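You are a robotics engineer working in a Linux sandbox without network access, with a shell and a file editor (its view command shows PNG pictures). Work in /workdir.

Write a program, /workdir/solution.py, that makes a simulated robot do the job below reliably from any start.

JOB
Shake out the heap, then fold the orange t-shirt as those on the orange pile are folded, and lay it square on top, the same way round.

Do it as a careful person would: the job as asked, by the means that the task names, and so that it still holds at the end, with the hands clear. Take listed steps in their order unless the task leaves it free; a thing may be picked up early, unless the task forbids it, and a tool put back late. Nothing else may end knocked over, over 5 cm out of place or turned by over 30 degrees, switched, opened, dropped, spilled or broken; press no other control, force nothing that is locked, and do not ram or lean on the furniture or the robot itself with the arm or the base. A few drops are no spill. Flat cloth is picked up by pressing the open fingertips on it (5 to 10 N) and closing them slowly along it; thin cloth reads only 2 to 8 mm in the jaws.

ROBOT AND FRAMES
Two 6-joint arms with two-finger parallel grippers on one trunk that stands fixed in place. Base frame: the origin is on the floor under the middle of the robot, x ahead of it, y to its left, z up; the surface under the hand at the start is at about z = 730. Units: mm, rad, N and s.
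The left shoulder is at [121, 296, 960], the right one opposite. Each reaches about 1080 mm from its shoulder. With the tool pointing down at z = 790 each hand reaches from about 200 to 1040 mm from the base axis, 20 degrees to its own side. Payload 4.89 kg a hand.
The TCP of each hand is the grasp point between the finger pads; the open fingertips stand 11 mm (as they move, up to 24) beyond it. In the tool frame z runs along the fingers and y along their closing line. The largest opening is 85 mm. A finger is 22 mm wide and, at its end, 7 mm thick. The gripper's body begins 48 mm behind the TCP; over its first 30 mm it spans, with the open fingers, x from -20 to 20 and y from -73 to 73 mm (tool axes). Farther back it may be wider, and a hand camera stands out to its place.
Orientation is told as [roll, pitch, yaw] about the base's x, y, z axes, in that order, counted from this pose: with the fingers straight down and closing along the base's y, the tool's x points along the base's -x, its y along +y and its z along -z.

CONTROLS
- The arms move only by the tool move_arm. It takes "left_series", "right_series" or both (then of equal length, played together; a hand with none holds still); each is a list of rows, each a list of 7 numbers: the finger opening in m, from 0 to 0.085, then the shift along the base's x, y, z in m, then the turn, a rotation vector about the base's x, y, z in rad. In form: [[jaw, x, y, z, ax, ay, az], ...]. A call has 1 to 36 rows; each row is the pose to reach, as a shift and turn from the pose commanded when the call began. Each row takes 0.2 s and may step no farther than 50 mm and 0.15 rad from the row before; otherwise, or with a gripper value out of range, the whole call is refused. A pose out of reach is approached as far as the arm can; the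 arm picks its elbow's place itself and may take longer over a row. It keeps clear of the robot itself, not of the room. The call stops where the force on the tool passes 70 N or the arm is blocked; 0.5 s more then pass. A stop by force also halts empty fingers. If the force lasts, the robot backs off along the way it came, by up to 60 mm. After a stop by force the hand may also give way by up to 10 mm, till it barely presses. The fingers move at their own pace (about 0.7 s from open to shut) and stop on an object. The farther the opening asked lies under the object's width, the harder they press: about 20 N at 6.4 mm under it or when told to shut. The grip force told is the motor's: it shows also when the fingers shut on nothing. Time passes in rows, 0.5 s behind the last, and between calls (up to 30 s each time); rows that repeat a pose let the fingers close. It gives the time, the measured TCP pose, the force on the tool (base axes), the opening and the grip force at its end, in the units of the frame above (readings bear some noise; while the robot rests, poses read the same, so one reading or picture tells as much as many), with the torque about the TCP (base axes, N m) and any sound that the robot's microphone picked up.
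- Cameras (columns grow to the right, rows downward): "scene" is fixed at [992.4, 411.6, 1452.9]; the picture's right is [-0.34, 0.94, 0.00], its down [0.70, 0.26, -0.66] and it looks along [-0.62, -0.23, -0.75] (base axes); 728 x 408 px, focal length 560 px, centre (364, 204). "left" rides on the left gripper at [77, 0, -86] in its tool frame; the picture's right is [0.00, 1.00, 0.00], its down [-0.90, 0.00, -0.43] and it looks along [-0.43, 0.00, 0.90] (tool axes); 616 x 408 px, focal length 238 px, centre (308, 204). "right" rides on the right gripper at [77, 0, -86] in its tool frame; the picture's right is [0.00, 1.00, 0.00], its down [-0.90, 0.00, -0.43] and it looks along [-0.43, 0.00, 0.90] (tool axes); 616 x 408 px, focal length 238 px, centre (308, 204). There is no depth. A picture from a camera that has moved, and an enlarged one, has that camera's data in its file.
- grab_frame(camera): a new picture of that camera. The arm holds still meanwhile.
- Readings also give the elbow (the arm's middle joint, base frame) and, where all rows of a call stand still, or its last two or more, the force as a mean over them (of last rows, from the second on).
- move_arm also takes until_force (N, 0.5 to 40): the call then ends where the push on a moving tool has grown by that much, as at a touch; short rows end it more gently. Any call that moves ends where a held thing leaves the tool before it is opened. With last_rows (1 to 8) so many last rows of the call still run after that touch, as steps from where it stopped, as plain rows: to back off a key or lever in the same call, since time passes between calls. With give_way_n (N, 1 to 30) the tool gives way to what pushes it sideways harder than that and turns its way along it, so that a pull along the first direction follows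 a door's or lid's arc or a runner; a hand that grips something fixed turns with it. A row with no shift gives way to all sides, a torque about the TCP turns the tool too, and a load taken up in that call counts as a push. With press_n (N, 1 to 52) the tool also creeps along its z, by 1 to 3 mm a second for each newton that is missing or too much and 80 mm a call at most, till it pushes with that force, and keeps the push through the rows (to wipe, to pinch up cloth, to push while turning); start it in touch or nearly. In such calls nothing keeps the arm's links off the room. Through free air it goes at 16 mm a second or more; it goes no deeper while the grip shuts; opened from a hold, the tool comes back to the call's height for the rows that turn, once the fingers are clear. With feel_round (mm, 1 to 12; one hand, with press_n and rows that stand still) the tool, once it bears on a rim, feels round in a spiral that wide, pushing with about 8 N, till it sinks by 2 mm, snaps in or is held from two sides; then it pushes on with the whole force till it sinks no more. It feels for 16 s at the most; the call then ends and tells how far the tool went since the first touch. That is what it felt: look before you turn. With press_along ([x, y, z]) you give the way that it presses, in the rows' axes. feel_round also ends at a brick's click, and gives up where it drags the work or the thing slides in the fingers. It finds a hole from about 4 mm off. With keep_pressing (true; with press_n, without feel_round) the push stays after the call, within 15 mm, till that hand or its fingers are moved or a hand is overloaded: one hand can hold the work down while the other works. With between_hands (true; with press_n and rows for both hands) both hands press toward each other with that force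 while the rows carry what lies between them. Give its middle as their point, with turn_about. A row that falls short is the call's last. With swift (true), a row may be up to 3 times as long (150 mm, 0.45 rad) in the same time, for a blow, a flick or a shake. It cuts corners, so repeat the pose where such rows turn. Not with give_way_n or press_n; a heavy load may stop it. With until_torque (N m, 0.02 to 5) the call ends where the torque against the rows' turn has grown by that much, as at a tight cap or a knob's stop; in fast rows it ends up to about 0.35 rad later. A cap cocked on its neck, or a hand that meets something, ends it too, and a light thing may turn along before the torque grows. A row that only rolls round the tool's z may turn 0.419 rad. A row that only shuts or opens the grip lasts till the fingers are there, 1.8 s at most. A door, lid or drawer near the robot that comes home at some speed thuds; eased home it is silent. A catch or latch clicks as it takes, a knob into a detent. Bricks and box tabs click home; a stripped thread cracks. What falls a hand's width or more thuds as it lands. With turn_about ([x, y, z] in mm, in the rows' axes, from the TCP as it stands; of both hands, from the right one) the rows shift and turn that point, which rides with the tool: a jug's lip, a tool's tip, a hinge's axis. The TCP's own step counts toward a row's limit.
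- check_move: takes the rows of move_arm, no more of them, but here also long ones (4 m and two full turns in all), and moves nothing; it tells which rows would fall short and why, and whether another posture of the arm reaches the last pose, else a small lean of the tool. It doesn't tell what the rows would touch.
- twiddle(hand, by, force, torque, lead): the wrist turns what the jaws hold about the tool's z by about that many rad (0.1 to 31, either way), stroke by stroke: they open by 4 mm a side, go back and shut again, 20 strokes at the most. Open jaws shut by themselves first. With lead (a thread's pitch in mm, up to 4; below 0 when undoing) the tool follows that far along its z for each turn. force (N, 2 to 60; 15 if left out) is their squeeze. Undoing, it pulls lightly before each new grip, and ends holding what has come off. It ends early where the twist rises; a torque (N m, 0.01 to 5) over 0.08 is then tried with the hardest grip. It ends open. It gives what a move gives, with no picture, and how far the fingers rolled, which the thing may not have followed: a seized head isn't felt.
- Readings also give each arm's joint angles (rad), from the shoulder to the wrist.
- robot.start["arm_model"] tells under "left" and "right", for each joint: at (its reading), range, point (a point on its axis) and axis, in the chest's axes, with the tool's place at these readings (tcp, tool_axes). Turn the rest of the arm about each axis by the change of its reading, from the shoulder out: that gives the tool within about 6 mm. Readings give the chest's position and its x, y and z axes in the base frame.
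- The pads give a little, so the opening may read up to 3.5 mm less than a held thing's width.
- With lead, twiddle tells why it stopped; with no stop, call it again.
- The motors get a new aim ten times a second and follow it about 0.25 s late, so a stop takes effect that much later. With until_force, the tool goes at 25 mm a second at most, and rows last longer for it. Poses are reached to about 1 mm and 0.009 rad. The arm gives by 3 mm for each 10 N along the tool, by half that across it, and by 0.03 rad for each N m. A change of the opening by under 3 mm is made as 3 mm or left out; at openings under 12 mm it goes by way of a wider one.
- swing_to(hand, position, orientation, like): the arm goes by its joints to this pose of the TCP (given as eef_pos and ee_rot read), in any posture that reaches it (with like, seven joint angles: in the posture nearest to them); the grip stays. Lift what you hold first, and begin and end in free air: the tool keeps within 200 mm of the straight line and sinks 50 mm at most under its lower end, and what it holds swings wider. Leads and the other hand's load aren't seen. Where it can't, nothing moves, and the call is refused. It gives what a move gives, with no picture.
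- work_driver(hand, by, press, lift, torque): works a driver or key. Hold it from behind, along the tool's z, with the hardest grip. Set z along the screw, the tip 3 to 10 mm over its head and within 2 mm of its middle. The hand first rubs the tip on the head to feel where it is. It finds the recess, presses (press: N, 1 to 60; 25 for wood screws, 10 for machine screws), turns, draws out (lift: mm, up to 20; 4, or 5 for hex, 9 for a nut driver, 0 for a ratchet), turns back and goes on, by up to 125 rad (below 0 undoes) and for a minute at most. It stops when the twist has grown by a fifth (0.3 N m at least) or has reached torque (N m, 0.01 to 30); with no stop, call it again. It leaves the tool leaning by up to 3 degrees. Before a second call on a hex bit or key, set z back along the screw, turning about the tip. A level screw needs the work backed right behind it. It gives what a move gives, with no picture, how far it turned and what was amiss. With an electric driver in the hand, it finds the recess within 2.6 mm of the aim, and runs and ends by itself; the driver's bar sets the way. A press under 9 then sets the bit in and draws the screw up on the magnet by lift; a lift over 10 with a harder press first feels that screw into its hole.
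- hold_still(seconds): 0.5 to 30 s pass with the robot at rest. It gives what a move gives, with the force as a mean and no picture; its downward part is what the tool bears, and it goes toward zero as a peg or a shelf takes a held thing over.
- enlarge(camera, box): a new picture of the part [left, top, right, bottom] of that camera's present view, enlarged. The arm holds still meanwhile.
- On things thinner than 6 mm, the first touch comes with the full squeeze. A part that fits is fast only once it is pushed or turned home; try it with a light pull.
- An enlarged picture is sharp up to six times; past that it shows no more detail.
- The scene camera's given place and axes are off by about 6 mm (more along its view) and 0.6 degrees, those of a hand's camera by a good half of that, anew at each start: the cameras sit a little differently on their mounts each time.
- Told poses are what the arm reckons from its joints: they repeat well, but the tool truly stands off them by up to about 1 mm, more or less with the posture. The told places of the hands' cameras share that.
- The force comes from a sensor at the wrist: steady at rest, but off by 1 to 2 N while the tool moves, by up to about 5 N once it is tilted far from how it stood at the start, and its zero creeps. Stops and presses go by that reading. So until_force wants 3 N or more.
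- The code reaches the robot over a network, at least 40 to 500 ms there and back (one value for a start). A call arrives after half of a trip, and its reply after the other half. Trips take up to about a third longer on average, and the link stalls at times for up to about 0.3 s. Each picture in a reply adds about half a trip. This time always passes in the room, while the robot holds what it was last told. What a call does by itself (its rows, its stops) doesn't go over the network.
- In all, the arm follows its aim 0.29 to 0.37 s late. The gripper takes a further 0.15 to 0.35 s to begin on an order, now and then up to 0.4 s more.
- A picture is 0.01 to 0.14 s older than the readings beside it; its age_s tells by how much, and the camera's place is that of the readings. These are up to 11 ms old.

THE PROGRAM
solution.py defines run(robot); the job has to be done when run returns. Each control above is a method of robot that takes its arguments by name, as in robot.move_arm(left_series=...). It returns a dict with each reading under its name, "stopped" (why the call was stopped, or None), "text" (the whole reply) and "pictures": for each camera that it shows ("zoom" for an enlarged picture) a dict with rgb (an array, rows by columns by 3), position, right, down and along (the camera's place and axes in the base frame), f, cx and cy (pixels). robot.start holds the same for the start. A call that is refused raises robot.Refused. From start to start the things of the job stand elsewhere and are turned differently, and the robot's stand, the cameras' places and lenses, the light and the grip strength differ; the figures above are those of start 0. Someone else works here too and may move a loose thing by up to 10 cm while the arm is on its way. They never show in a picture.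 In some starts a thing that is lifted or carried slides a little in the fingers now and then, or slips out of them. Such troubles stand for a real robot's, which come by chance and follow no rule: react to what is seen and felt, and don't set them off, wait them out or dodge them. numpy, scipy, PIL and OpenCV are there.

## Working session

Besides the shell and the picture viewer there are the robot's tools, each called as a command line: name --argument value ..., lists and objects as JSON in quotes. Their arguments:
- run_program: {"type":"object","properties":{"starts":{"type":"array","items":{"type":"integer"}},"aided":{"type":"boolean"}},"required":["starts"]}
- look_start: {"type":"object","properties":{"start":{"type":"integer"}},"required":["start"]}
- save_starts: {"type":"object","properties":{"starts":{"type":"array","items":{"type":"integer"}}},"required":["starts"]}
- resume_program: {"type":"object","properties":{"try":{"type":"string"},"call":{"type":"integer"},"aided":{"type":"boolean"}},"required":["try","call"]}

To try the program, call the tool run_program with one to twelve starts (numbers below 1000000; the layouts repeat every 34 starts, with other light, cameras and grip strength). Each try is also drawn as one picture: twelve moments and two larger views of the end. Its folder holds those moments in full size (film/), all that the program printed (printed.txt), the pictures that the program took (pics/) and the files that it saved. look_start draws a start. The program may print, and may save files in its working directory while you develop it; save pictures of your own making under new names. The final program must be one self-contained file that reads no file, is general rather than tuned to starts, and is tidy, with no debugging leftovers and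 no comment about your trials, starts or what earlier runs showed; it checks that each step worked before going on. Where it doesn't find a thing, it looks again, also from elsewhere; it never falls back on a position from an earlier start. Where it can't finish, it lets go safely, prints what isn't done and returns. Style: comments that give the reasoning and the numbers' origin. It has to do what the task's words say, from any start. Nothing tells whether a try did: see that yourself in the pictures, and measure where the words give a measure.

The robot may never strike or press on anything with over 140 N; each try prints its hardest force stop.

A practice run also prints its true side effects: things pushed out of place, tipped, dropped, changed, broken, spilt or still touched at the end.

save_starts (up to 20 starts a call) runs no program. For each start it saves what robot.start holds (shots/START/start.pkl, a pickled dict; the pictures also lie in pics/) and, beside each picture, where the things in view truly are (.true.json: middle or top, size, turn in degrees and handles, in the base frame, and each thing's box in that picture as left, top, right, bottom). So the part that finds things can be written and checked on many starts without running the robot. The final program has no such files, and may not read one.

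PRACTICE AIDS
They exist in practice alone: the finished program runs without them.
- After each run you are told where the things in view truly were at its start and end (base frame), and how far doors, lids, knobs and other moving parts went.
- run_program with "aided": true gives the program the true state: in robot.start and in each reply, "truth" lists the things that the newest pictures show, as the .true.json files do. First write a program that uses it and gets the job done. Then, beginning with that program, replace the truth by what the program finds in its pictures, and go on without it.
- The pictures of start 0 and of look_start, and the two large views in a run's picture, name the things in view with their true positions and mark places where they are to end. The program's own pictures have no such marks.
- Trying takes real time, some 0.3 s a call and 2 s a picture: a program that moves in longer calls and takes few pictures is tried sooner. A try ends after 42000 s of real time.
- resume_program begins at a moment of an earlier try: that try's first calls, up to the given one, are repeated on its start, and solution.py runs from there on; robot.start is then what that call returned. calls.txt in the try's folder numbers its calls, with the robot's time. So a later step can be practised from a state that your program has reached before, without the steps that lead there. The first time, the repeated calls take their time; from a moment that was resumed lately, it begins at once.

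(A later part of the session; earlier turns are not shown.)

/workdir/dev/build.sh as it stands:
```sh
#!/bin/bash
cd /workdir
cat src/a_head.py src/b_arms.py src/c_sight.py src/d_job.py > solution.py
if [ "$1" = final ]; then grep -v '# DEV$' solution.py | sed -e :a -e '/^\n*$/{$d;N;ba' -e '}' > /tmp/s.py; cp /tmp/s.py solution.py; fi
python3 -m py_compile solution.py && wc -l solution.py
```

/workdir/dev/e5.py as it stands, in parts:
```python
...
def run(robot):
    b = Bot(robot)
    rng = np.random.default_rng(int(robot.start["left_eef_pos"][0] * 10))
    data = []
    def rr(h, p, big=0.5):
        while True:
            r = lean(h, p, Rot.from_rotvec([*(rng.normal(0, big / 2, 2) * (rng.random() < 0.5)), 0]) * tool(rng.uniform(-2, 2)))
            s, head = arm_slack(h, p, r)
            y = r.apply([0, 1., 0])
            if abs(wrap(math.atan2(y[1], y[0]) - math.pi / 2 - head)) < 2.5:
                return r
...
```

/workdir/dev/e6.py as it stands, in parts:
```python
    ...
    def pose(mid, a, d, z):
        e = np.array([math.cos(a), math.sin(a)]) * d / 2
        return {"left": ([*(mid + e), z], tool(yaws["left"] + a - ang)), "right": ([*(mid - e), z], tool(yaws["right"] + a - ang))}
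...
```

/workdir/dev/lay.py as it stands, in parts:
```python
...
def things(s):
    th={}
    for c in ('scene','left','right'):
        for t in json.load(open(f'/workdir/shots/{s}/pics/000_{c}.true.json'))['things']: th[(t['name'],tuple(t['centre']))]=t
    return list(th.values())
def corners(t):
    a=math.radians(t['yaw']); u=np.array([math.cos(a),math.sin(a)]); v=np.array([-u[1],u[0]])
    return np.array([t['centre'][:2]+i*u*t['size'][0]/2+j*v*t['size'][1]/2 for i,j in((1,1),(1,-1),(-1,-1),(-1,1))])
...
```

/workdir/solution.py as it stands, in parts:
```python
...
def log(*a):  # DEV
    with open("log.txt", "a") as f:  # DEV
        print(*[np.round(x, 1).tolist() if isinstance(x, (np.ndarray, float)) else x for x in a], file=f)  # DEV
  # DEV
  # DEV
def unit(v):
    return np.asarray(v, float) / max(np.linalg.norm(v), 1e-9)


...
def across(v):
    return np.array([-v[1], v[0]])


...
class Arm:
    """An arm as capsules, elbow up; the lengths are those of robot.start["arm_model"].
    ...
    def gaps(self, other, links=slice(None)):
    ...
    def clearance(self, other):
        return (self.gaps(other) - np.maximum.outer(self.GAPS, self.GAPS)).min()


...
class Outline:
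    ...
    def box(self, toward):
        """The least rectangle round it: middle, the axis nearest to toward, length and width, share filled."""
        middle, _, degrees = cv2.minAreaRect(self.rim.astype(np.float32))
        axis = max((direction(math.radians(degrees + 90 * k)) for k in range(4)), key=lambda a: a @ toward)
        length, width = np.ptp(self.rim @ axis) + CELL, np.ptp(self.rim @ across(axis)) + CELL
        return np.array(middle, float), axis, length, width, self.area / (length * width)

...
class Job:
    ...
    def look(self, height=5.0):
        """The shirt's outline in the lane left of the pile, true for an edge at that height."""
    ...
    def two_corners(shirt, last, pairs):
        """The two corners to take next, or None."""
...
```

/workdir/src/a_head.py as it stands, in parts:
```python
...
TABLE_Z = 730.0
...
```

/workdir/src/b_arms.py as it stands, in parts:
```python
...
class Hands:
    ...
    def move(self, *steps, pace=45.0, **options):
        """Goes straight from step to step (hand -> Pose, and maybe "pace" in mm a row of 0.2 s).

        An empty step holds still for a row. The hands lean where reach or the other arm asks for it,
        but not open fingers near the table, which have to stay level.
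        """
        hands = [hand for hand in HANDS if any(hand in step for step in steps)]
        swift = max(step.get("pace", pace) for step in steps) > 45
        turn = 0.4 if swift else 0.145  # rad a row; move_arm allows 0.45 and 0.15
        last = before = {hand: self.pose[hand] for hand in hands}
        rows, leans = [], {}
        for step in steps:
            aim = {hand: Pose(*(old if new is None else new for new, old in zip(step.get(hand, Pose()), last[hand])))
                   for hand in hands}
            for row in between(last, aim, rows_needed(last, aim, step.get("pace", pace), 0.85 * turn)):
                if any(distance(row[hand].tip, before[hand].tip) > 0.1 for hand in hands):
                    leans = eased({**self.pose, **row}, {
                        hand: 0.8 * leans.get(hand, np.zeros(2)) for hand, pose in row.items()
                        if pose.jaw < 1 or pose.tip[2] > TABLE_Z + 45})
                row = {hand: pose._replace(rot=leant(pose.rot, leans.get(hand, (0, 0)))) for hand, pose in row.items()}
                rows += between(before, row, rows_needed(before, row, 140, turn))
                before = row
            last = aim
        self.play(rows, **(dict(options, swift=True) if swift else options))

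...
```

```bash
cd /workdir; cat dev/fake2.py; echo ------; cat dev/lay.py; echo -----; cat dev/sheet.py; echo ----; cat /tmp/t.py; ls runs/009_start3 runs/010_start3 runs/011_start9 runs/013_start3; ls shots/0 shots/0/pics
```

```text
"""Stand-in robot: checks rows for legality, reach and arm clearance."""
import sys, pickle, json, os, numpy as np, importlib.util, copy, cv2
from scipy.spatial.transform import Rotation as Rot
class Fake:
    class Refused(Exception): pass
    def __init__(self, start, pics, sol):
        self.start = pickle.load(open(f'/workdir/shots/{start}/start.pkl','rb'))
        th={}
        for c in ('scene','left','right'):
            for t in json.load(open(f'/workdir/shots/{start}/pics/000_{c}.true.json'))['things']: th[(t['name'],tuple(t['centre']))]=t
        self.start['truth']=list(th.values())
        self.s={k:copy.deepcopy(v) for k,v in self.start.items() if k!='pictures'}
        self.pics=list(pics); self.sol=sol; self.n=0; self.last=None
    def reply(self, **kw):
        r=copy.deepcopy(self.s); r['pictures']={}; r['stopped']=None; r.update(kw); return r
    def move_arm(self, left_series=None, right_series=None, swift=False, **kw):
        self.n+=1
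        S={'left':left_series,'right':right_series}; n=len(left_series or right_series)
        assert 1<=n<=36
        if left_series and right_series: assert len(left_series)==len(right_series)
        p0={h:np.array(self.s[h+'_eef_pos']) for h in S}; r0={h:Rot.from_euler('xyz',self.s[h+'_ee_rot']) for h in S}
        pp={h:np.zeros(3) for h in S}; pr={h:Rot.identity() for h in S}; prev={}; msgs=[]
        for i in range(n):
            A={}
            for h,ser in S.items():
                if ser:
                    row=ser[i]; assert 0<=row[0]<=0.085+1e-9,row
                    p=np.array(row[1:4])*1000; r=Rot.from_rotvec(row[4:])
                    assert np.linalg.norm(p-pp[h])<=(150 if swift else 50),('step',np.linalg.norm(p-pp[h]))
                    assert (r*pr[h].inv()).magnitude()<=(0.45 if swift else 0.15),('turn',(r*pr[h].inv()).magnitude())
                    pp[h],pr[h]=p,r
                R=pr[h]*r0[h]; tip=p0[h]+pp[h]-24*R.apply([0,0,1.]); a=A[h]=self.sol.Arm(h,tip,R)
                if a.slack<5 or abs(a.roll)>2.95 or abs(a.roll-prev.get(h,a.roll))>2 or a.gaps(a)[:3,5:].min()<35: msgs.append(('REACH',h,i,tip.round().tolist(),round(a.slack),round(a.roll,2),round(a.gaps(a)[:3,5:].min())))
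                prev[h]=a.roll
            c=A['left'].clearance(A['right'])
            if c<-5:
                G=A['left'].gaps(A['right'])-np.maximum.outer(a.GAPS,a.GAPS)
                msgs.append(('HIT',i,round(c),[int(k) for k in np.unravel_index(G.argmin(),G.shape)],A['left'].links[10,1].round().tolist(),A['right'].links[10,1].round().tolist()))
        if msgs: print('  call',self.n,len(msgs),'rows;',msgs[0],msgs[len(msgs)//2] if len(msgs)>2 else '')
        for h,ser in S.items():
            if ser:
                if 'until_force' in kw: pp[h]=pp[h]*0.3
                if 'press_n' in kw: pp[h]=pp[h]-[0,0,8]
                self.s[h+'_eef_pos']=list((p0[h]+pp[h]).round(1)); self.s[h+'_ee_rot']=list((pr[h]*r0[h]).as_euler('xyz')); self.s[h+'_opening']=max(ser[-1][0]*1000,4)
        self.s['clock']+=n*0.2+0.8
        return self.reply()
    def next(self):
        f=self.pics.pop(0) if len(self.pics)>1 else self.pics[0]
        self.last=pickle.load(open(f,'rb')) if isinstance(f,str) else copy.deepcopy(f)
        return self.last
    def grab_frame(self, camera):
        self.n+=1
        p=self.last if camera=='scene' else self.next()
        return self.reply(pictures={camera:p},truth=p.get('truth'))
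    def enlarge(self,camera,box):
        self.n+=1
        p=self.next()
        return self.reply(pictures={'zoom':p},truth=p.get('truth'))
def load(f='/workdir/solution.py'):
    spec=importlib.util.spec_from_file_location('sol',f); m=importlib.util.module_from_spec(spec); spec.loader.exec_module(m); return m
TEE=[(0,156),(253,156),(245,195),(325,238),(386,130),(427,48),(420,0),(427,-48),(386,-130),(325,-238),(245,-195),(253,-156),(0,-156)]
def synth(m,hem,u,poly=TEE,src='009_start3/lay3.pkl'):
    c=pickle.load(open('/workdir/runs/'+src,'rb'))
    hem=np.array(hem,float); u=np.array(u,float); v=np.array([-u[1],u[0]])
    W=np.array([[*(hem+a*u+b*v),735] for a,b in poly])
    c['rgb']=np.full_like(c['rgb'],120); cv2.fillPoly(c['rgb'],[m.project(c,W).round().astype(np.int32)],(220,120,60))
    for t in c['truth']:
        if t['name']=='orange t-shirt': t['own_corners']=[[*(hem+a*u+b*v),735] for a,b in ((0,156),(0,-156),(325,238),(325,-238))]; t['neck']=[*(hem+420*u),735]; t['lies_open']=0.98
    return c
def go(start,pics,m=None):
    os.makedirs('/tmp/fk',exist_ok=True); os.chdir('/tmp/fk')
    if os.path.exists('log.txt'): os.remove('log.txt')
    m=m or load(); r=Fake(start,['/workdir/runs/'+p if isinstance(p,str) else p for p in pics],m); m.run(r); print('clock',round(r.s['clock']))
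------
import json,numpy as np,math
def things(s):
    th={}
    for c in ('scene','left','right'):
        for t in json.load(open(f'/workdir/shots/{s}/pics/000_{c}.true.json'))['things']: th[(t['name'],tuple(t['centre']))]=t
    return list(th.values())
def corners(t):
    a=math.radians(t['yaw']); u=np.array([math.cos(a),math.sin(a)]); v=np.array([-u[1],u[0]])
    return np.array([t['centre'][:2]+i*u*t['size'][0]/2+j*v*t['size'][1]/2 for i,j in((1,1),(1,-1),(-1,-1),(-1,1))])
if __name__=='__main__':
  for s in range(34):
    T=things(s); heap=[t for t in T if t['name']=='orange t-shirt'][0]
    x0=220+50*round((heap['centre'][0]-655)/50)
    P=np.vstack([corners(t) for t in T if t['name'].startswith('folded')])
    top=max([t for t in T if t['name'].startswith('folded')],key=lambda t:t['centre'][2])
    out='%2d x0 %d heap %s pile %s yaw %d near %d edge %d'%(s,x0,heap['centre'][:2],top['centre'][:2],top['yaw'],P[:,0].min()-x0,P[:,1].max())
    for t in T:
        if t['name'] in('caddy',) or 'tray' in t['name']:
            C=corners(t); k=C[:,1].argmin(); out+=' | %s ymin %d at x0+%d (lane %d)'%(t['name'][:6],C[k,1],C[k,0]-x0,C[k,1]-P[:,1].max())
    print(out)
-----
import pickle,cv2,numpy as np,sys,os
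run=sys.argv[1]; cols=int(sys.argv[2]); ims=[]
for n in sys.argv[3:]:
    f=f"runs/{run}/{n}.pkl" if '/' not in n else f"runs/{n}.pkl"
    if not os.path.exists(f): continue
    im=cv2.resize(pickle.load(open(f,"rb"))["rgb"],(616,408))
    cv2.putText(im,n,(5,20),0,0.7,(255,255,0),2); ims.append(im)
while len(ims)%cols: ims.append(np.zeros_like(ims[0]))
cv2.imwrite("view/a.png",np.vstack([np.hstack(ims[i:i+cols]) for i in range(0,len(ims),cols)])[...,::-1])
----
import sys; sys.path.insert(0,'/workdir/dev')
import fake2 as F, os, time
m=F.load()
xc=545; e=106
strip=[(0,94),(409,94),(427,48),(427,-48),(409,-94),(0,-94)]
pack=[(0,94),(200,94),(212,48),(212,-48),(200,-94),(0,-94)]
F.go(3,['010_start3/strip.pkl',F.synth(m,(xc,e-70),(0,1),strip),F.synth(m,(xc,e+150),(0,1),pack)],m)
os.system('grep -v "^snap" /tmp/fk/log.txt | sed "s/np.float64//g" | cut -c1-230')
runs/009_start3:
calls.txt
end1_hs.pkl
film
film.png
hem2_hs.pkl
hem3_hs.pkl
lay0.pkl
lay0z.pkl
lay1.pkl
lay1z.pkl
lay2.pkl
lay2z.pkl
lay3.pkl
lay3z.pkl
lay4.pkl
lay4z.pkl
log.txt
pack.pkl
packz.pkl
pics
printed.txt
side0.pkl
side0z.pkl
side1.pkl
side1z.pkl
solution.py
strip.pkl

runs/010_start3:
calls.txt
carry_hs.pkl
crease_hs.pkl
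creased.pkl
film
film.png
final.pkl
flat.pkl
log.txt
pack.pkl
pics
printed.txt
solution.py
strip.pkl

runs/011_start9:
calls.txt
carry_hs.pkl
crease_hs.pkl
creased.pkl
film
film.png
final.pkl
flat.pkl
log.txt
pack.pkl
pics
printed.txt
solution.py
strip.pkl

runs/013_start3:
calls.txt
carry_down.pkl
carry_hs.pkl
film
film.png
final.pkl
final_s.pkl
halfup.pkl
log.txt
pack.pkl
pics
printed.txt
solution.py
strip.pkl
shots/0:
pics
start.pkl

shots/0/pics:
000_left.json
000_left.png
000_left.true.json
000_right.json
000_right.png
000_right.true.json
000_scene.json
000_scene.png
000_scene.true.json
```

```bash
cd /workdir; python3 dev/lay.py; cat shots/0/pics/*scene.true.json | head -120
```

```text
 0 x0 220 heap [652.0, 344.0] pile [588.0, -11.0] yaw -98 near 241 edge 98 | caddy ymin 656 at x0+214 (lane 558)
 1 x0 220 heap [650.0, 403.0] pile [606.0, 75.0] yaw -84 near 262 edge 183 | caddy ymin 745 at x0+186 (lane 562)
 2 x0 220 heap [650.0, 402.0] pile [586.0, 78.0] yaw -85 near 243 edge 184
 3 x0 220 heap [660.0, 418.0] pile [589.0, 0.0] yaw -89 near 252 edge 102 | caddy ymin 758 at x0+267 (lane 656) | tray ymin 755 at x0+580 (lane 652)
 4 x0 220 heap [652.0, 394.0] pile [593.0, 55.0] yaw -68 near 231 edge 190 | caddy ymin 638 at x0+247 (lane 447)
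 5 x0 220 heap [658.0, 426.0] pile [583.0, 24.0] yaw -105 near 227 edge 150 | caddy ymin 666 at x0+296 (lane 516)
 6 x0 270 heap [708.0, 326.0] pile [638.0, -53.0] yaw -100 near 238 edge 61 | caddy ymin 538 at x0+177 (lane 476)
 7 x0 220 heap [650.0, 302.0] pile [605.0, -8.0] yaw -88 near 267 edge 93 | caddy ymin 624 at x0+211 (lane 531)
 8 x0 220 heap [658.0, 426.0] pile [582.0, 13.0] yaw -84 near 238 edge 123 | caddy ymin 647 at x0+196 (lane 524)
 9 x0 220 heap [660.0, 418.0] pile [579.0, -14.0] yaw -81 near 231 edge 103 | caddy ymin 754 at x0+206 (lane 650)
10 x0 220 heap [652.0, 444.0] pile [583.0, 38.0] yaw -94 near 242 edge 142 | caddy ymin 734 at x0+172 (lane 591)
11 x0 320 heap [752.0, 394.0] pile [682.0, 11.0] yaw -68 near 220 edge 146 | caddy ymin 718 at x0+292 (lane 571)
12 x0 270 heap [708.0, 326.0] pile [641.0, -6.0] yaw -70 near 231 edge 126 | caddy ymin 564 at x0+174 (lane 437)
13 x0 220 heap [652.0, 394.0] pile [581.0, 57.0] yaw -100 near 231 edge 170 | caddy ymin 702 at x0+268 (lane 531)
14 x0 220 heap [650.0, 402.0] pile [586.0, 11.0] yaw -85 near 243 edge 116 | caddy ymin 683 at x0+287 (lane 567)
15 x0 220 heap [658.0, 426.0] pile [578.0, 49.0] yaw -84 near 234 edge 160
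16 x0 220 heap [658.0, 426.0] pile [592.0, 1.0] yaw -82 near 245 edge 116 | caddy ymin 666 at x0+256 (lane 549) | tray ymin 755 at x0+580 (lane 638)
17 x0 220 heap [658.0, 426.0] pile [591.0, 60.0] yaw -69 near 230 edge 194
18 x0 220 heap [658.0, 426.0] pile [596.0, 71.0] yaw -86 near 255 edge 173 | caddy ymin 712 at x0+190 (lane 539)
19 x0 220 heap [658.0, 426.0] pile [591.0, 57.0] yaw -112 near 229 edge 195
20 x0 220 heap [650.0, 402.0] pile [582.0, 29.0] yaw -104 near 228 edge 151
21 x0 220 heap [658.0, 426.0] pile [567.0, 33.0] yaw -94 near 226 edge 137
22 x0 220 heap [652.0, 394.0] pile [597.0, 61.0] yaw -94 near 256 edge 167 | caddy ymin 734 at x0+146 (lane 566)
23 x0 270 heap [700.0, 403.0] pile [633.0, 20.0] yaw -96 near 239 edge 126 | caddy ymin 795 at x0+221 (lane 668)
24 x0 270 heap [708.0, 426.0] pile [612.0, -3.0] yaw -95 near 219 edge 103 | caddy ymin 735 at x0+213 (lane 631)
25 x0 320 heap [750.0, 302.0] pile [662.0, -84.0] yaw -105 near 206 edge 39 | caddy ymin 666 at x0+244 (lane 626)
26 x0 270 heap [710.0, 368.0] pile [642.0, 4.0] yaw -73 near 234 edge 135 | caddy ymin 689 at x0+185 (lane 553)
27 x0 220 heap [658.0, 426.0] pile [604.0, 14.0] yaw -84 near 260 edge 122 | caddy ymin 694 at x0+181 (lane 572)
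28 x0 220 heap [658.0, 376.0] pile [594.0, 69.0] yaw -66 near 230 edge 206 | caddy ymin 743 at x0+254 (lane 536)
29 x0 220 heap [660.0, 418.0] pile [593.0, 19.0] yaw -100 near 243 edge 134 | caddy ymin 734 at x0+174 (lane 599)
30 x0 220 heap [652.0, 394.0] pile [584.0, 17.0] yaw -76 near 230 edge 144 | caddy ymin 704 at x0+138 (lane 559)
31 x0 220 heap [650.0, 403.0] pile [583.0, 35.0] yaw -108 near 224 edge 163 | caddy ymin 689 at x0+272 (lane 525)
32 x0 220 heap [652.0, 294.0] pile [571.0, -89.0] yaw -106 near 214 edge 37 | caddy ymin 663 at x0+322 (lane 626) | tray ymin 655 at x0+580 (lane 617)
33 x0 220 heap [651.0, 344.0] pile [600.0, 19.0] yaw -91 near 263 edge 123 | caddy ymin 598 at x0+255 (lane 475)
{"time_s": 0.0, "things": [{"name": "orange t-shirt", "centre": [652.0, 344.0, 763.0], "corners": [[556.0, 382.0, 732.0], [631.0, 250.0, 739.0], [750.0, 308.0, 747.0], [643.0, 471.0, 747.0]], "top_z": 844.0, "own_corners": [[647.0, 300.0, 731.0], [641.0, 355.0, 732.0], [646.0, 460.0, 731.0], [715.0, 317.0, 733.0]], "lies_open": 0.18, "neck": [649.0, 377.0, 782.0], "box": [330, 300, 492, 408]}, {"name": "folded orange t-shirt", "centre": [588.0, -11.0, 761.0], "size": [189.0, 229.0, 21.0], "yaw": -98.0, "tilt": 0, "foot_top_z": [751.0, 772.0], "box": [107, 185, 273, 317]}, {"name": "folded orange t-shirt", "centre": [598.0, -15.0, 740.0], "size": [189.0, 229.0, 21.0], "yaw": -100.0, "tilt": 0, "foot_top_z": [728.0, 752.0], "box": [112, 228, 277, 329]}, {"name": "round brush", "centre": [409.0, 679.0, 781.0], "size": [16.0, 16.0, 92.0], "yaw": -91.0, "tilt": 0, "foot_top_z": [735.0, 827.0], "box": [659, 259, 690, 294]}, {"name": "rod oil bottle", "centre": [409.0, 729.0, 786.0], "size": [27.0, 27.0, 102.0], "yaw": -91.0, "tilt": 0, "foot_top_z": [735.0, 837.0], "box":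 [691, 268, 728, 308]}, {"name": "sheet cleaner bottle", "centre": [410.0, 783.0, 789.0], "size": [33.0, 33.0, 108.0], "yaw": -91.0, "tilt": 0, "foot_top_z": [735.0, 843.0]}, {"name": "caddy", "centre": [410.0, 757.0, 746.0], "size": [200.0, 52.0, 32.0], "yaw": -91.0, "tilt": 0, "foot_top_z": [730.0, 762.0], "box": [641, 271, 728, 335]}]}
```

```bash
cd /workdir; cat > dev/fake3.py <<'EOF'
"""Stand-in robot with a crude renderer: checks rows for legality, reach and arm clearance."""
import sys, pickle, json, os, math, time, numpy as np, importlib.util, copy, cv2
from scipy.spatial.transform import Rotation as Rot
sys.path.insert(0,'/workdir/dev')
import lay
def load(f='/workdir/solution.py'):
    spec=importlib.util.spec_from_file_location('sol',f); m=importlib.util.module_from_spec(spec); spec.loader.exec_module(m); return m
TEE=[(0,156),(253,156),(245,195),(325,238),(386,130),(427,48),(419,25),(417,0),(419,-25),(427,-48),(386,-130),(325,-238),(245,-195),(253,-156),(0,-156)]
def place(poly,o,u):
    u=np.array(u,float); u/=np.linalg.norm(u); v=np.array([-u[1],u[0]])
    return np.array([np.array(o)+a*u+b*v for a,b in poly])
PRINT=[(260,45),(330,45),(330,-45),(260,-45)]
class Fake:
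    class Refused(Exception): pass
    def __init__(self, start, sol):
        self.start = pickle.load(open(f'/workdir/shots/{start}/start.pkl','rb'))
        self.T=lay.things(start)
        heap=[t for t in self.T if t['name']=='orange t-shirt'][0]
        self.x0=220+50*round((heap['centre'][0]-655)/50)
        self.shirt=[(np.array(heap['corners'])[:,:2],10,(220,120,60))]
        self.s={k:copy.deepcopy(v) for k,v in self.start.items() if k!='pictures'}
        self.sol=sol; self.n=0; self.tag=''; self.released=None; self.problems=[]; self.verbose=True
    def reply(self, **kw):
        r=copy.deepcopy(self.s); r['pictures']={}; r['stopped']=None; r.update(kw); return r
    def move_arm(self, left_series=None, right_series=None, swift=False, **kw):
        self.n+=1
        S={'left':left_series,'right':right_series}; n=len(left_series or right_series)
        assert 1<=n<=36
        if left_series and right_series: assert len(left_series)==len(right_series)
        p0={h:np.array(self.s[h+'_eef_pos']) for h in S}; r0={h:Rot.from_euler('xyz',self.s[h+'_ee_rot']) for h in S}
        pp={h:np.zeros(3) for h in S}; pr={h:Rot.identity() for h in S}; prev={}; msgs=[]
        rel={}
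        for i in range(n):
            A={}
            for h,ser in S.items():
                if ser:
                    row=ser[i]; assert 0<=row[0]<=0.085+1e-9,row
                    p=np.array(row[1:4])*1000; r=Rot.from_rotvec(row[4:])
                    assert np.linalg.norm(p-pp[h])<=(150 if swift else 50),('step',np.linalg.norm(p-pp[h]))
                    assert (r*pr[h].inv()).magnitude()<=(0.45 if swift else 0.15),('turn',(r*pr[h].inv()).magnitude())
                    pp[h],pr[h]=p,r
                R=pr[h]*r0[h]; tip=p0[h]+pp[h]-24*R.apply([0,0,1.]); a=A[h]=self.sol.Arm(h,tip,R)
                if ser and i==0 and self.s[h+'_opening']==4 and ser[0][0]>0.01: rel[h]=tip[:2]
                if ser and (a.room<-8 or abs(a.roll)>2.95 or abs(a.roll-prev.get(h,a.roll))>2): msgs.append(('REACH',h,i,tip.round().tolist(),round(a.room),round(a.roll,2)))
                prev[h]=a.roll
                if ser: self.maxlean=max(getattr(self,'maxlean',0),math.acos(min(1,R.apply([0,0,1.])[2])))
            c=A['left'].clearance(A['right'])
            if c<-5:
                G=A['left'].gaps(A['right'])-np.maximum.outer(a.GAPS,a.GAPS)
                msgs.append(('HIT',i,round(c),[int(k) for k in np.unravel_index(G.argmin(),G.shape)],A['left'].links[10,1].round().tolist(),A['right'].links[10,1].round().tolist()))
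        if rel: self.released=rel
        if msgs:
            self.problems.append((self.tag,msgs))
            if self.verbose: print('   !!',self.tag,'call',self.n,len(msgs),'of',n,'rows;',msgs[0],msgs[len(msgs)//2] if len(msgs)>2 else '')
        for h,ser in S.items():
            if ser:
                if 'until_force' in kw:
                    pp[h]=np.array([0,0,772+24-p0[h][2]]) if pp[h][2]<-50 else pp[h]*0.3
                if 'press_n' in kw: pp[h]=pp[h]-[0,0,8]
                self.s[h+'_eef_pos']=list((p0[h]+pp[h]).round(1)); self.s[h+'_ee_rot']=list((pr[h]*r0[h]).as_euler('xyz')); self.s[h+'_opening']=max(ser[-1][0]*1000,4 if 'press_n' in kw or self.s[h+'_opening']==4 else 0)
        self.s['clock']+=n*0.2+0.8
        return self.reply()
    def render(self,box):
        R=Rot.from_euler('xyz',self.s['left_ee_rot']); M=R.as_matrix()@np.diag([-1,1,-1.])
        pos=np.array(self.s['left_eef_pos'])+M@[77,0,-86]
        k=616/(box[2]-box[0])
        c=dict(position=pos,right=M@[0,1,0],down=M@[-.903,0,-.43],along=M@[-.43,0,.903],f=238*k,cx=(308-box[0])*k,cy=(204-box[1])*k)
        im=np.zeros((408,616,3),np.uint8); im[:]=(150,100,60)
        def fill(P,h,col):
            r=np.c_[P,np.full(len(P),730+h)]-pos; z=r@c['along']
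            cv2.fillPoly(im,[(np.c_[c['cx']-.5+c['f']*(r@c['right'])/z,c['cy']-.5+c['f']*(r@c['down'])/z]*16).round().astype(np.int32)],col,cv2.LINE_AA,4)
        pile=sorted([t for t in self.T if t['name'].startswith('folded')],key=lambda t:t['centre'][2])
        yr=pile[0]['centre'][1]-150
        fill(np.array([(self.x0,yr),(self.x0+900,yr),(self.x0+900,1100),(self.x0,1100)]),0,(150,150,150))
        for t in self.T:
            if t['name']=='caddy': fill(lay.corners(t),20,(20,20,20))
        for t in pile: fill(lay.corners(t),t['centre'][2]-730+8,(220,120,60))
        a=math.radians(t['yaw']+90); fill(place([(-60,45),(10,45),(10,-45),(-60,-45)],t['centre'][:2],(math.cos(a),math.sin(a))),42,(235,235,230))
        for P,h,col in self.shirt: fill(np.array(P),h,col)
        c['rgb']=im
        return c
    def grab_frame(self, camera):
        self.n+=1
        return self.reply(pictures={camera:None})
    def enlarge(self,camera,box):
        self.n+=1
        return self.reply(pictures={'zoom':self.render(box)})
    def put(self,poly,o,u,face=False,h=5):
        self.shirt=[(place(poly,o,u),h,(220,120,60))]+([(place(PRINT,o,u),h,(235,235,230))] if face else [])
EOF
cat > dev/t1.py <<'EOF'
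import sys; sys.path.insert(0,'/workdir/dev')
import fake3 as F, os, time, numpy as np, traceback
m=F.load()
def trial(start,flip,face,verbose=False):
    os.makedirs('/tmp/fk%d'%os.getpid(),exist_ok=True); os.chdir('/tmp/fk%d'%os.getpid())
    if os.path.exists('log.txt'): os.remove('log.txt')
    r=F.Fake(start,m); job=m.Job(r); out=[]
    def stage(tag,f,*a):
        r.tag=tag; r.maxlean=0; t=time.process_time(); c=r.s['clock']; res=f(*a)
        out.append('%s %.0fs cpu%.1f l%.1f'%(tag,r.s['clock']-c,time.process_time()-t,r.maxlean)); return res
    try:
        stage('survey',job.survey)
        sh=stage('look',job.look)
        stage('one',job.lay_by_one,sh,None)
        p=r.released['left']; d=m.unit([-390,-380])
        r.put([(0,10),(300,70),(400,60),(490,5),(420,-40),(330,-70),(0,-10)],p,d)
        sh=job.look(); tips=job.two_corners(sh,'one',0)
        ok=stage('two',job.lay_by_corners,sh,tips)
        assert ok,'two'
        mid=(r.released['left']+r.released['right'])/2
        # sleeves state: hem far
        r.put([(0,150),(253,156),(300,230),(335,235),(345,0),(335,-235),(300,-230),(253,-156),(0,-150)],mid+[335,0],(-1,0),face)
        sh=job.look(); corners,up=stage('hemfind',sh.hem)
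        assert stage('hem',job.lay_by_hem,sh,corners,up),'hem'
        mid=(r.released['left']+r.released['right'])/2
        u=(-1,0) if mid[0]>600 else (1,0)
        r.put(F.TEE,mid,u,True)
        res=stage('flat',job.shake_out)
        way=stage('crease',job.fold_first_side,*res)
        L,R=r.released['left'],r.released['right']
        s=way[0]  # free side lies toward -way
        # face down, collar +y; local b = across(up) = -x
        poly=[(0,-78*s),(400,-88*s),(427,-48*s),(417,0),(427,48*s),(386,130*s),(325,238*s),(245,195*s),(253,156*s),(0,156*s)]
        o=R+[-s*78,-8]
        r.put(poly,o,(0,1))
        strip=[(0,-78*s),(400,-88*s),(427,-48*s),(417,0),(427,48*s),(400,92*s),(0,82*s)]
        lg=job.hands.let_go
        def let_go(*a):
            lg(*a); r.put(strip,o+[-s*18,0],(0,1))
        job.hands.let_go=let_go
        sh=stage('side',job.fold_second_side,way)
        job.hands.let_go=lg
        stage('half',job.fold_in_half,sh)
        mid=(r.released['left']+r.released['right'])/2
        r.put([(0,90),(195,92),(213,48),(213,-48),(195,-92),(0,-90)],mid-[0,190],(0,1),False,14)
        stage('stack',job.stack)
        rel=r.released
        out.append('rel %s'%np.round((rel['left']+rel['right'])/2-job.pile.middle))
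    except Exception as e:
        out.append('FAIL '+r.tag+' '+repr(e)); 
        if not isinstance(e,(m.Setback,)): traceback.print_exc()
    print(start,'face',face,'| '.join(out),'T',round(r.s['clock']))
    if verbose: os.system('grep -v "  call" log.txt | sed "s/np.float64//g" | cut -c1-260')
if __name__=='__main__':
    for s in map(int,sys.argv[2:]):
        for face in (True,False): trial(s,0,face,sys.argv[1]=='v')
EOF
bash dev/build.sh; python3 dev/t1.py v 3
```

```text
945 solution.py
picture 1 []
picture 2 []
picture 3 []
picture 1 []
picture 2 []
picture 3 []
3 face True FAIL survey Setback('the pile of folded shirts was not found') T 5
3 face False FAIL survey Setback('the pile of folded shirts was not found') T 5
```

```bash
cd /workdir; d=$(ls -dt /tmp/fk[0-9]* | head -1); cat $d/log.txt; python3 - <<EOF
import pickle,cv2,numpy as np
ims=[pickle.load(open('$d/p%02d.pkl'%k,'rb')) for k in (1,2,3)]
print({k:v for k,v in ims[0].items() if k!='rgb'})
cv2.imwrite('view/a.png',np.hstack([i['rgb'] for i in ims])[...,::-1])
p=pickle.load(open('runs/009_start3/lay3z.pkl','rb')); print({k:(v if k!='rgb' else v.shape) for k,v in p.items() if k!='truth'})
EOF
```

```text
  call 1 t=2.0 dt=2.0 real 0  l [600.0, 303.0, 1278.0] o=85.0 r [350.0, -320.0, 980.0] o=40.0
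picture 1 []
  call 3 t=3.6 dt=1.6 real 0  l [600.0, 103.0, 1278.0] o=85.0 r [350.0, -320.0, 980.0] o=40.0
picture 2 []
  call 5 t=5.2 dt=1.6 real 0  l [600.0, 503.0, 1278.0] o=85.0 r [350.0, -320.0, 980.0] o=40.0
picture 3 []
{'position': array([ 600.        ,  279.96491593, 1410.00598185]), 'right': array([-1.00000000e+00,  8.88178420e-16, -8.32667268e-17]), 'down': array([9.33308986e-16, 1.00014472e+00, 4.41987823e-03]), 'along': array([ 1.06220588e-16,  4.41987823e-03, -1.00014472e+00]), 'f': 352.42307692307696, 'cx': 308.0, 'cy': 302.0769230769231, 'truth': None}
{'position': array([ 549.9,  505.2, 1337.7]), 'right': array([-1.    , -0.0026, -0.0063]), 'down': array([-0.0027,  1.    ,  0.0069]), 'along': array([ 0.0062,  0.0069, -1.    ]), 'f': 379.5, 'cx': 308.0, 'cy': 325.1, 'age_s': 0.02, 'rgb': (408, 616, 3)}
```

View /workdir/view/a.png

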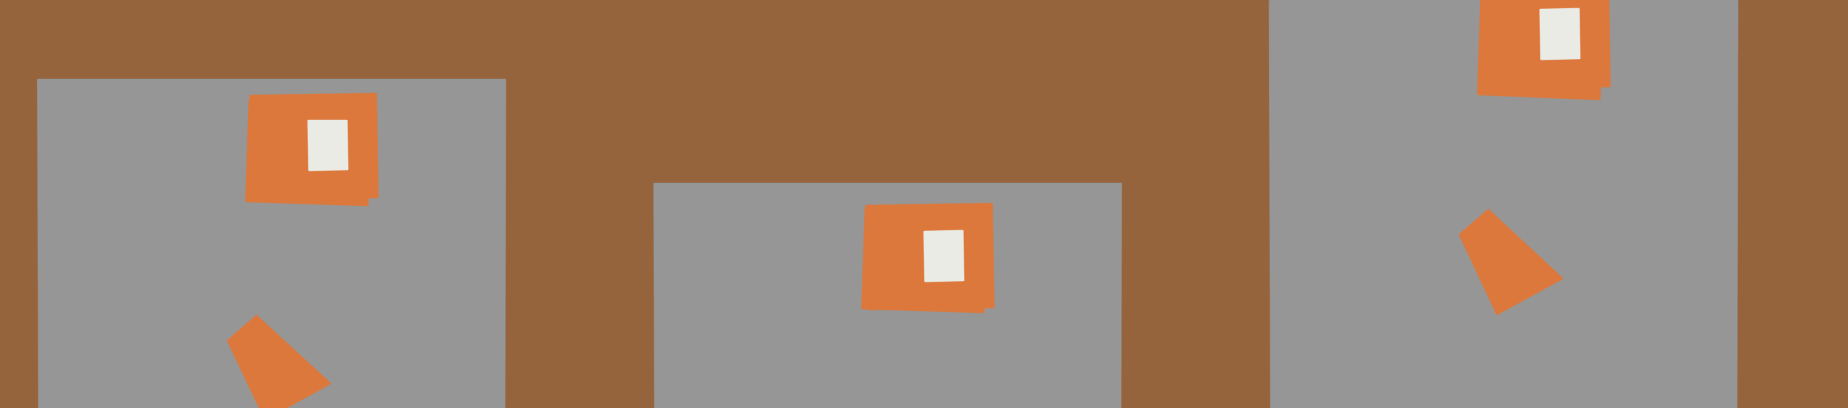

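```bash
cd /workdir; python3 dev/sheet.py x 3 009_start0/lay0z 009_start10/lay1z 009_start23/lay2z 009_start25/lay1z 009_start3/lay3z 009_start9/lay2z; python3 - <<EOF
import pickle,numpy as np,glob
for f in ['009_start0/lay0z','009_start10/lay1z','009_start23/lay2z','009_start25/lay1z','009_start3/lay3z','009_start9/lay2z']:
    p=pickle.load(open('runs/'+f+'.pkl','rb')); im=p['rgb']
    print(f,p['position'],p['f'],im[100:300,590:610].reshape(-1,3).mean(0).round(),im[100:300,10:30].reshape(-1,3).mean(0).round())
EOF
```

```text
009_start0/lay0z [ 550.1  507.2 1340.6] 379.5 [75. 74. 74.] [181. 179. 174.]
009_start10/lay1z [ 550.6  548.  1338.2] 379.5 [31. 30. 30.] [97. 94. 92.]
009_start23/lay2z [ 598.6  533.7 1338.6] 379.5 [57. 55. 53.] [147. 142. 134.]
009_start25/lay1z [ 650.5  445.8 1336.3] 379.5 [75. 60. 48.] [92. 89. 89.]
009_start3/lay3z [ 549.9  505.2 1337.7] 379.5 [47. 47. 48.] [137. 131. 125.]
009_start9/lay2z [ 548.4  505.7 1337.5] 379.5 [43. 41. 41.] [147. 140. 133.]
```

View /workdir/view/a.png

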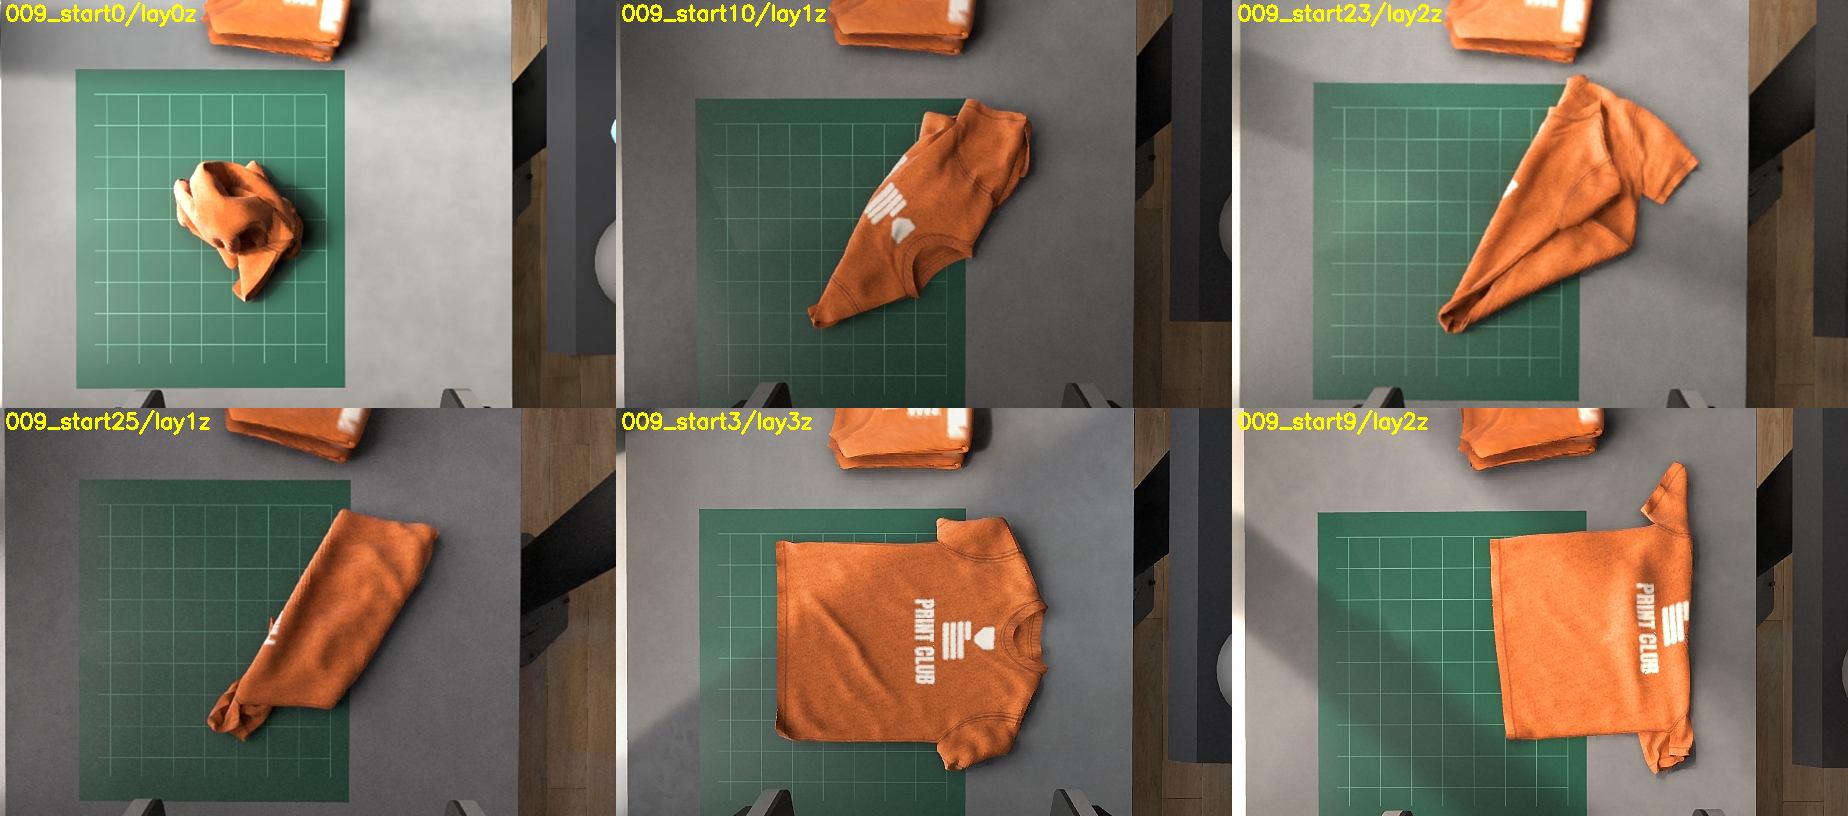

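```bash
cd /workdir; sed -i 's/im\[:\]=(150,100,60)/im[:]=(110,80,55)/' dev/fake3.py; python3 dev/t1.py v 3
```

```text
picture 1 []
pile? [592.0, 6.0] [1.0, -0.0] 242.0 206.0 0.9 [563.9, -1.3]
picture 2 []
pile? [593.0, 3.0] [1.0, -0.0] 240.0 200.0 1.0 [563.8, -0.8]
survey 219.0 -145.0 Pile(middle=array([593.,   3.]), axis=array([ 1.0000000e+00, -2.4492936e-16]), length=(240.0), width=(200.00000000000003), height=(42.0), print_middle=array([563.81907692,  -0.80246154])) 103.0
picture 3 []
look: area 19916.0 print 0 wall 623.0
ONE {'left': array([569.81106952, 438.06533855])}
picture 4 []
look: area 41992.0 print 0 wall 623.0
TWO [716.0, 508.0] [374.0, 158.0]
taut 470.2
picture 5 []
look: area 115916.0 print 6752 wall 623.0
HEM
picture 6 []
look: area 141512.0 print 6300 wall 623.0
hem [748.0, 154.0] [746.0, 464.0] collar [319.1, 305.4] misfit 0.7 length 427.9 True
CREASE {'left': array([355.01978767, 211.7010867 ]), 'right': array([740.03239287, 224.95329954])} {'left': ((0.008407346410206795), (-1.1102230246251565e-16)), 'right': ((0.006451523392968284), (0.19999999999999984))}
picture 7 []
look: area 106644.0 print 0 wall 623.0
side: length 433.0 crease -0.9 0.6 out hem 66.2 out sleeve 139.6
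SIDE {'right': array([474.87119173, 138.77913081]), 'left': array([394.89622735, 443.771822  ])} {'right': array([581.97473032, 136.07798585]), 'left': array([647.31247082, 437.40589915])}
picture 8 []
look: area 72868.0 print 0 wall 623.0
side: length 431.2 crease -0.9 0.6 out hem -6.1 out sleeve -5.0
HALF 430.0 182.0 0.9 {'left': array([667., 140.]), 'right': array([537., 140.])} {'left': ((0.0), (-0.20000000000000007)), 'right': ((0.0), (0.19999999999999984))}
travel 366.0 pull 40
picture 9 []
pile? [592.0, 4.0] [1.0, -0.0] 238.0 198.0 1.0 [563.9, -0.3]
picture 10 []
look: area 39096.0 print 0 wall 623.0
PACK 216.0 186.0 1.0
picture 1 []
pile? [592.0, 6.0] [1.0, -0.0] 242.0 206.0 0.9 [563.9, -1.3]
picture 2 []
pile? [593.0, 3.0] [1.0, -0.0] 240.0 200.0 1.0 [563.8, -0.8]
survey 219.0 -145.0 Pile(middle=array([593.,   3.]), axis=array([ 1.0000000e+00, -2.4492936e-16]), length=(240.0), width=(200.00000000000003), height=(42.0), print_middle=array([563.81907692,  -0.80246154])) 103.0
picture 3 []
look: area 19916.0 print 0 wall 623.0
ONE {'left': array([569.81106952, 438.06533855])}
picture 4 []
look: area 41992.0 print 0 wall 623.0
TWO [716.0, 508.0] [374.0, 158.0]
taut 470.2
picture 5 []
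look: area 115916.0 print 0 wall 623.0
HEM
picture 6 []
look: area 141668.0 print 6616 wall 623.0
hem [380.0, 490.0] [380.0, 178.0] collar [808.0, 334.0] misfit 0.5 length 428.0 True
CREASE {'left': array([773., 240.]), 'right': array([388., 250.])} {'left': ((0.0), (-1.1102230246251565e-16)), 'right': ((0.0), (-1.1102230246251565e-16))}
picture 7 []
look: area 106708.0 print 0 wall 623.0
side: length 433.1 crease -1.1 0.6 out hem 66.3 out sleeve 139.6
SIDE {'right': array([685.12880827, 136.77913081]), 'left': array([765.10377265, 443.771822  ])} {'right': array([577.94610486, 134.07598932]), 'left': array([512.68868164, 437.40592821])}
picture 8 []
look: area 72948.0 print 0 wall 623.0
side: length 431.2 crease -1.0 0.6 out hem -6.0 out sleeve -5.1
HALF 430.0 182.0 0.9 {'left': array([623., 140.]), 'right': array([493., 140.])} {'left': ((0.0), (-0.20000000000000007)), 'right': ((0.0), (0.19999999999999984))}
travel 366.0 pull 20
picture 9 []
pile? [592.0, 4.0] [1.0, -0.0] 238.0 198.0 1.0 [563.9, -0.3]
picture 10 []
look: area 39072.0 print 0 wall 623.0
PACK 216.0 186.0 1.0
   !! two call 22 2 of 5 rows; ('REACH', 'left', 2, [315.0, 533.0, 747.0], -18, -0.73) 
   !! hem call 29 4 of 6 rows; ('REACH', 'right', 1, [762.0, 164.0, 745.0], -10, -0.55) ('REACH', 'right', 3, [787.0, 164.0, 773.0], -31, -0.53)
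   !! crease call 36 4 of 6 rows; ('REACH', 'right', 1, [715.0, 137.0, 745.0], -12, -2.11) ('REACH', 'right', 3, [740.0, 137.0, 772.0], -35, -2.1)
   !! half call 48 1 of 4 rows; ('REACH', 'right', 1, [536.0, 481.0, 758.0], -10, -0.96) 
3 face True survey 9s cpu0.5 l0.4| look 2s cpu0.2 l0.4| one 12s cpu0.1 l0.2| two 18s cpu0.2 l0.4| hemfind 0s cpu0.0 l0.0| hem 15s cpu0.2 l0.4| flat 2s cpu0.3 l0.4| crease 14s cpu0.2 l0.5| side 14s cpu0.5 l0.4| half 10s cpu0.2 l0.6| stack 21s cpu0.5 l0.6| rel [-107.   -0.] T 121
   !! two call 22 2 of 5 rows; ('REACH', 'left', 2, [315.0, 533.0, 747.0], -18, -0.73) 
   !! hem call 29 3 of 5 rows; ('HIT', 1, -10, [1, 6], [364.0, 477.0, 759.0], [358.0, 189.0, 757.0]) ('HIT', 2, -18, [1, 6], [349.0, 477.0, 761.0], [343.0, 189.0, 759.0])
   !! crease call 36 1 of 5 rows; ('REACH', 'left', 3, [420.0, 530.0, 772.0], -17, 0.65) 
   !! half call 48 1 of 4 rows; ('REACH', 'right', 1, [492.0, 501.0, 758.0], -13, -1.02) 
3 face False survey 9s cpu0.4 l0.4| look 2s cpu0.2 l0.4| one 12s cpu0.1 l0.2| two 18s cpu0.2 l0.4| hemfind 0s cpu0.0 l0.0| hem 15s cpu0.4 l1.1| flat 2s cpu0.2 l0.4| crease 14s cpu0.3 l0.7| side 15s cpu0.5 l0.5| half 10s cpu0.2 l0.6| stack 21s cpu0.5 l0.6| rel [-107.    0.] T 123
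```

```bash
cd /workdir; python3 - <<'EOF'
import re
p='src/b_arms.py'; s=open(p).read()
s=s.replace("if pose.jaw < 1 or pose.tip[2] > TABLE_Z + 45})","if pose.jaw <= 30 or pose.tip[2] > TABLE_Z + 45})")
s=s.replace("but not open fingers near the table, which have to stay level.","but not wide open fingers near the table, which have to stay level.")
open(p,'w').write(s)
EOF
bash dev/build.sh; (python3 dev/t1.py q 28 19 4 11 25 32 > /tmp/a.txt &  python3 dev/t1.py q 12 6 33 2 3 24 > /tmp/b.txt; wait); cat /tmp/a.txt /tmp/b.txt | sed 's/ cpu[0-9.]*//g; s/survey.*| one/one/; s/hemfind 0s l0.0|//' | cut -c1-220
```

```text
945 solution.py
28 face True one 13s l0.3| two 18s l0.5|  hem 14s l0.5| flat 2s l0.6| crease 14s l0.7| side 15s l0.4| half 11s l0.6| stack 21s l0.6| rel [-100.  -41.] T 124
28 face False one 13s l0.3| two 18s l0.5|  hem 15s l1.2| flat 2s l0.5| crease 14s l0.9| side 16s l0.5| half 10s l0.6| stack 21s l0.6| rel [-100.  -41.] T 125
19 face True one 13s l0.3| two 18s l0.5|  hem 14s l0.5| flat 2s l0.5| crease 14s l0.6| side 15s l0.4| half 11s l0.6| stack 20s l0.6| rel [-98.  40.] T 123
19 face False one 13s l0.3| two 18s l0.5|  hem 15s l1.2| flat 2s l0.4| crease 14s l0.9| side 15s l0.5| half 10s l0.6| stack 20s l0.6| rel [-98.  40.] T 125
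4 face True one 13s l0.3| two 18s l0.5|  hem 14s l0.5| flat 2s l0.5| crease 14s l0.6| side 15s l0.4| half 10s l0.6| stack 21s l0.6| rel [-101.  -37.] T 124
4 face False one 13s l0.3| two 18s l0.5|  hem 15s l1.2| flat 2s l0.4| crease 14s l0.9| side 16s l0.5| half 11s l0.6| stack 21s l0.7| rel [-101.  -37.] T 126
11 face True one 13s l0.3| two 18s l0.5|  hem 14s l0.5| flat 2s l0.5| crease 14s l0.6| side 15s l0.4| half 10s l0.6| stack 21s l0.7| rel [-102.  -37.] T 124
11 face False one 13s l0.3| two 18s l0.5|  hem 15s l1.1| flat 2s l0.4| crease 14s l0.9| side 16s l0.5| half 10s l0.6| stack 21s l0.7| rel [-102.  -37.] T 125
25 face True one 12s l0.2| two 18s l0.4|  hem 14s l0.5| flat 2s l0.4| crease 14s l0.5| side 14s l0.5| half 10s l0.6| stack 21s l0.6| rel [-102.   28.] T 121
25 face False one 12s l0.2| two 18s l0.4|  hem 15s l0.9| flat 2s l0.5| crease 14s l0.6| side 16s l0.5| half 10s l0.5| stack 21s l0.6| rel [-102.   28.] T 123
32 face True one 13s l0.3| two 18s l0.4|  hem 14s l0.4| flat 2s l0.4| crease 14s l0.5| side 14s l0.5| half 10s l0.6| stack 21s l0.6| rel [-102.   29.] T 122
32 face False one 13s l0.3| two 18s l0.4|  hem 15s l0.9| flat 2s l0.5| crease 14s l0.6| side 15s l0.5| half 10s l0.5| stack 21s l0.5| rel [-102.   29.] T 124
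12 face True one 13s l0.3| two 18s l0.4|  hem 14s l0.4| flat 2s l0.4| crease 14s l0.4| side 15s l0.4| half 10s l0.6| stack 21s l0.6| rel [-103.  -34.] T 123
12 face False one 13s l0.3| two 18s l0.4|  hem 15s l1.0| flat 2s l0.4| crease 14s l0.8| side 15s l0.5| half 10s l0.6| stack 21s l0.6| rel [-103.  -34.] T 125
6 face True one 13s l0.3| two 18s l0.4|  hem 14s l0.5| flat 2s l0.5| crease 14s l0.5| side 14s l0.4| half 10s l0.6| stack 21s l0.6| rel [-106.   19.] T 122
6 face False one 13s l0.3| two 18s l0.4|  hem 15s l0.9| flat 2s l0.5| crease 14s l0.6| side 15s l0.5| half 10s l0.6| stack 21s l0.6| rel [-106.   19.] T 124
33 face True one 13s l0.3| two 18s l0.5|  hem 14s l0.5| flat 2s l0.5| crease 14s l0.4| side 15s l0.4| half 10s l0.6| stack 21s l0.6| rel [-107.    3.] T 123
33 face False one 13s l0.3| two 18s l0.5|  hem 15s l1.1| flat 2s l0.4| crease 14s l0.8| side 16s l0.5| half 10s l0.6| stack 21s l0.6| rel [-107.    3.] T 125
2 face True one 12s l0.2| two 18s l0.5|  hem 14s l0.5| flat 2s l0.5| crease 14s l0.5| side 15s l0.4| half 10s l0.6| stack 21s l0.6| rel [-109.   -5.] T 122
2 face False one 12s l0.2| two 18s l0.5|  hem 15s l1.2| flat 2s l0.4| crease 14s l0.9| side 16s l0.5| half 11s l0.6| stack 21s l0.6| rel [-109.   -5.] T 125
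3 face True one 12s l0.2| two 18s l0.4|  hem 14s l0.4| flat 2s l0.4| crease 14s l0.5| side 14s l0.4| half 10s l0.6| stack 21s l0.6| rel [-107.    0.] T 121
3 face False one 12s l0.2| two 18s l0.4|  hem 15s l1.1| flat 2s l0.4| crease 14s l0.7| side 15s l0.5| half 10s l0.6| stack 21s l0.7| rel [-107.    0.] T 123
24 face True one 13s l0.3| two 18s l0.4|  hem 14s l0.4| flat 2s l0.4| crease 14s l0.4| side 14s l0.4| half 10s l0.6| stack 21s l0.6| rel [-107.   10.] T 122
24 face False one 13s l0.3| two 18s l0.4|  hem 15s l1.1| flat 2s l0.4| crease 14s l0.7| side 15s l0.5| half 10s l0.6| stack 21s l0.6| rel [-107.   10.] T 125
```

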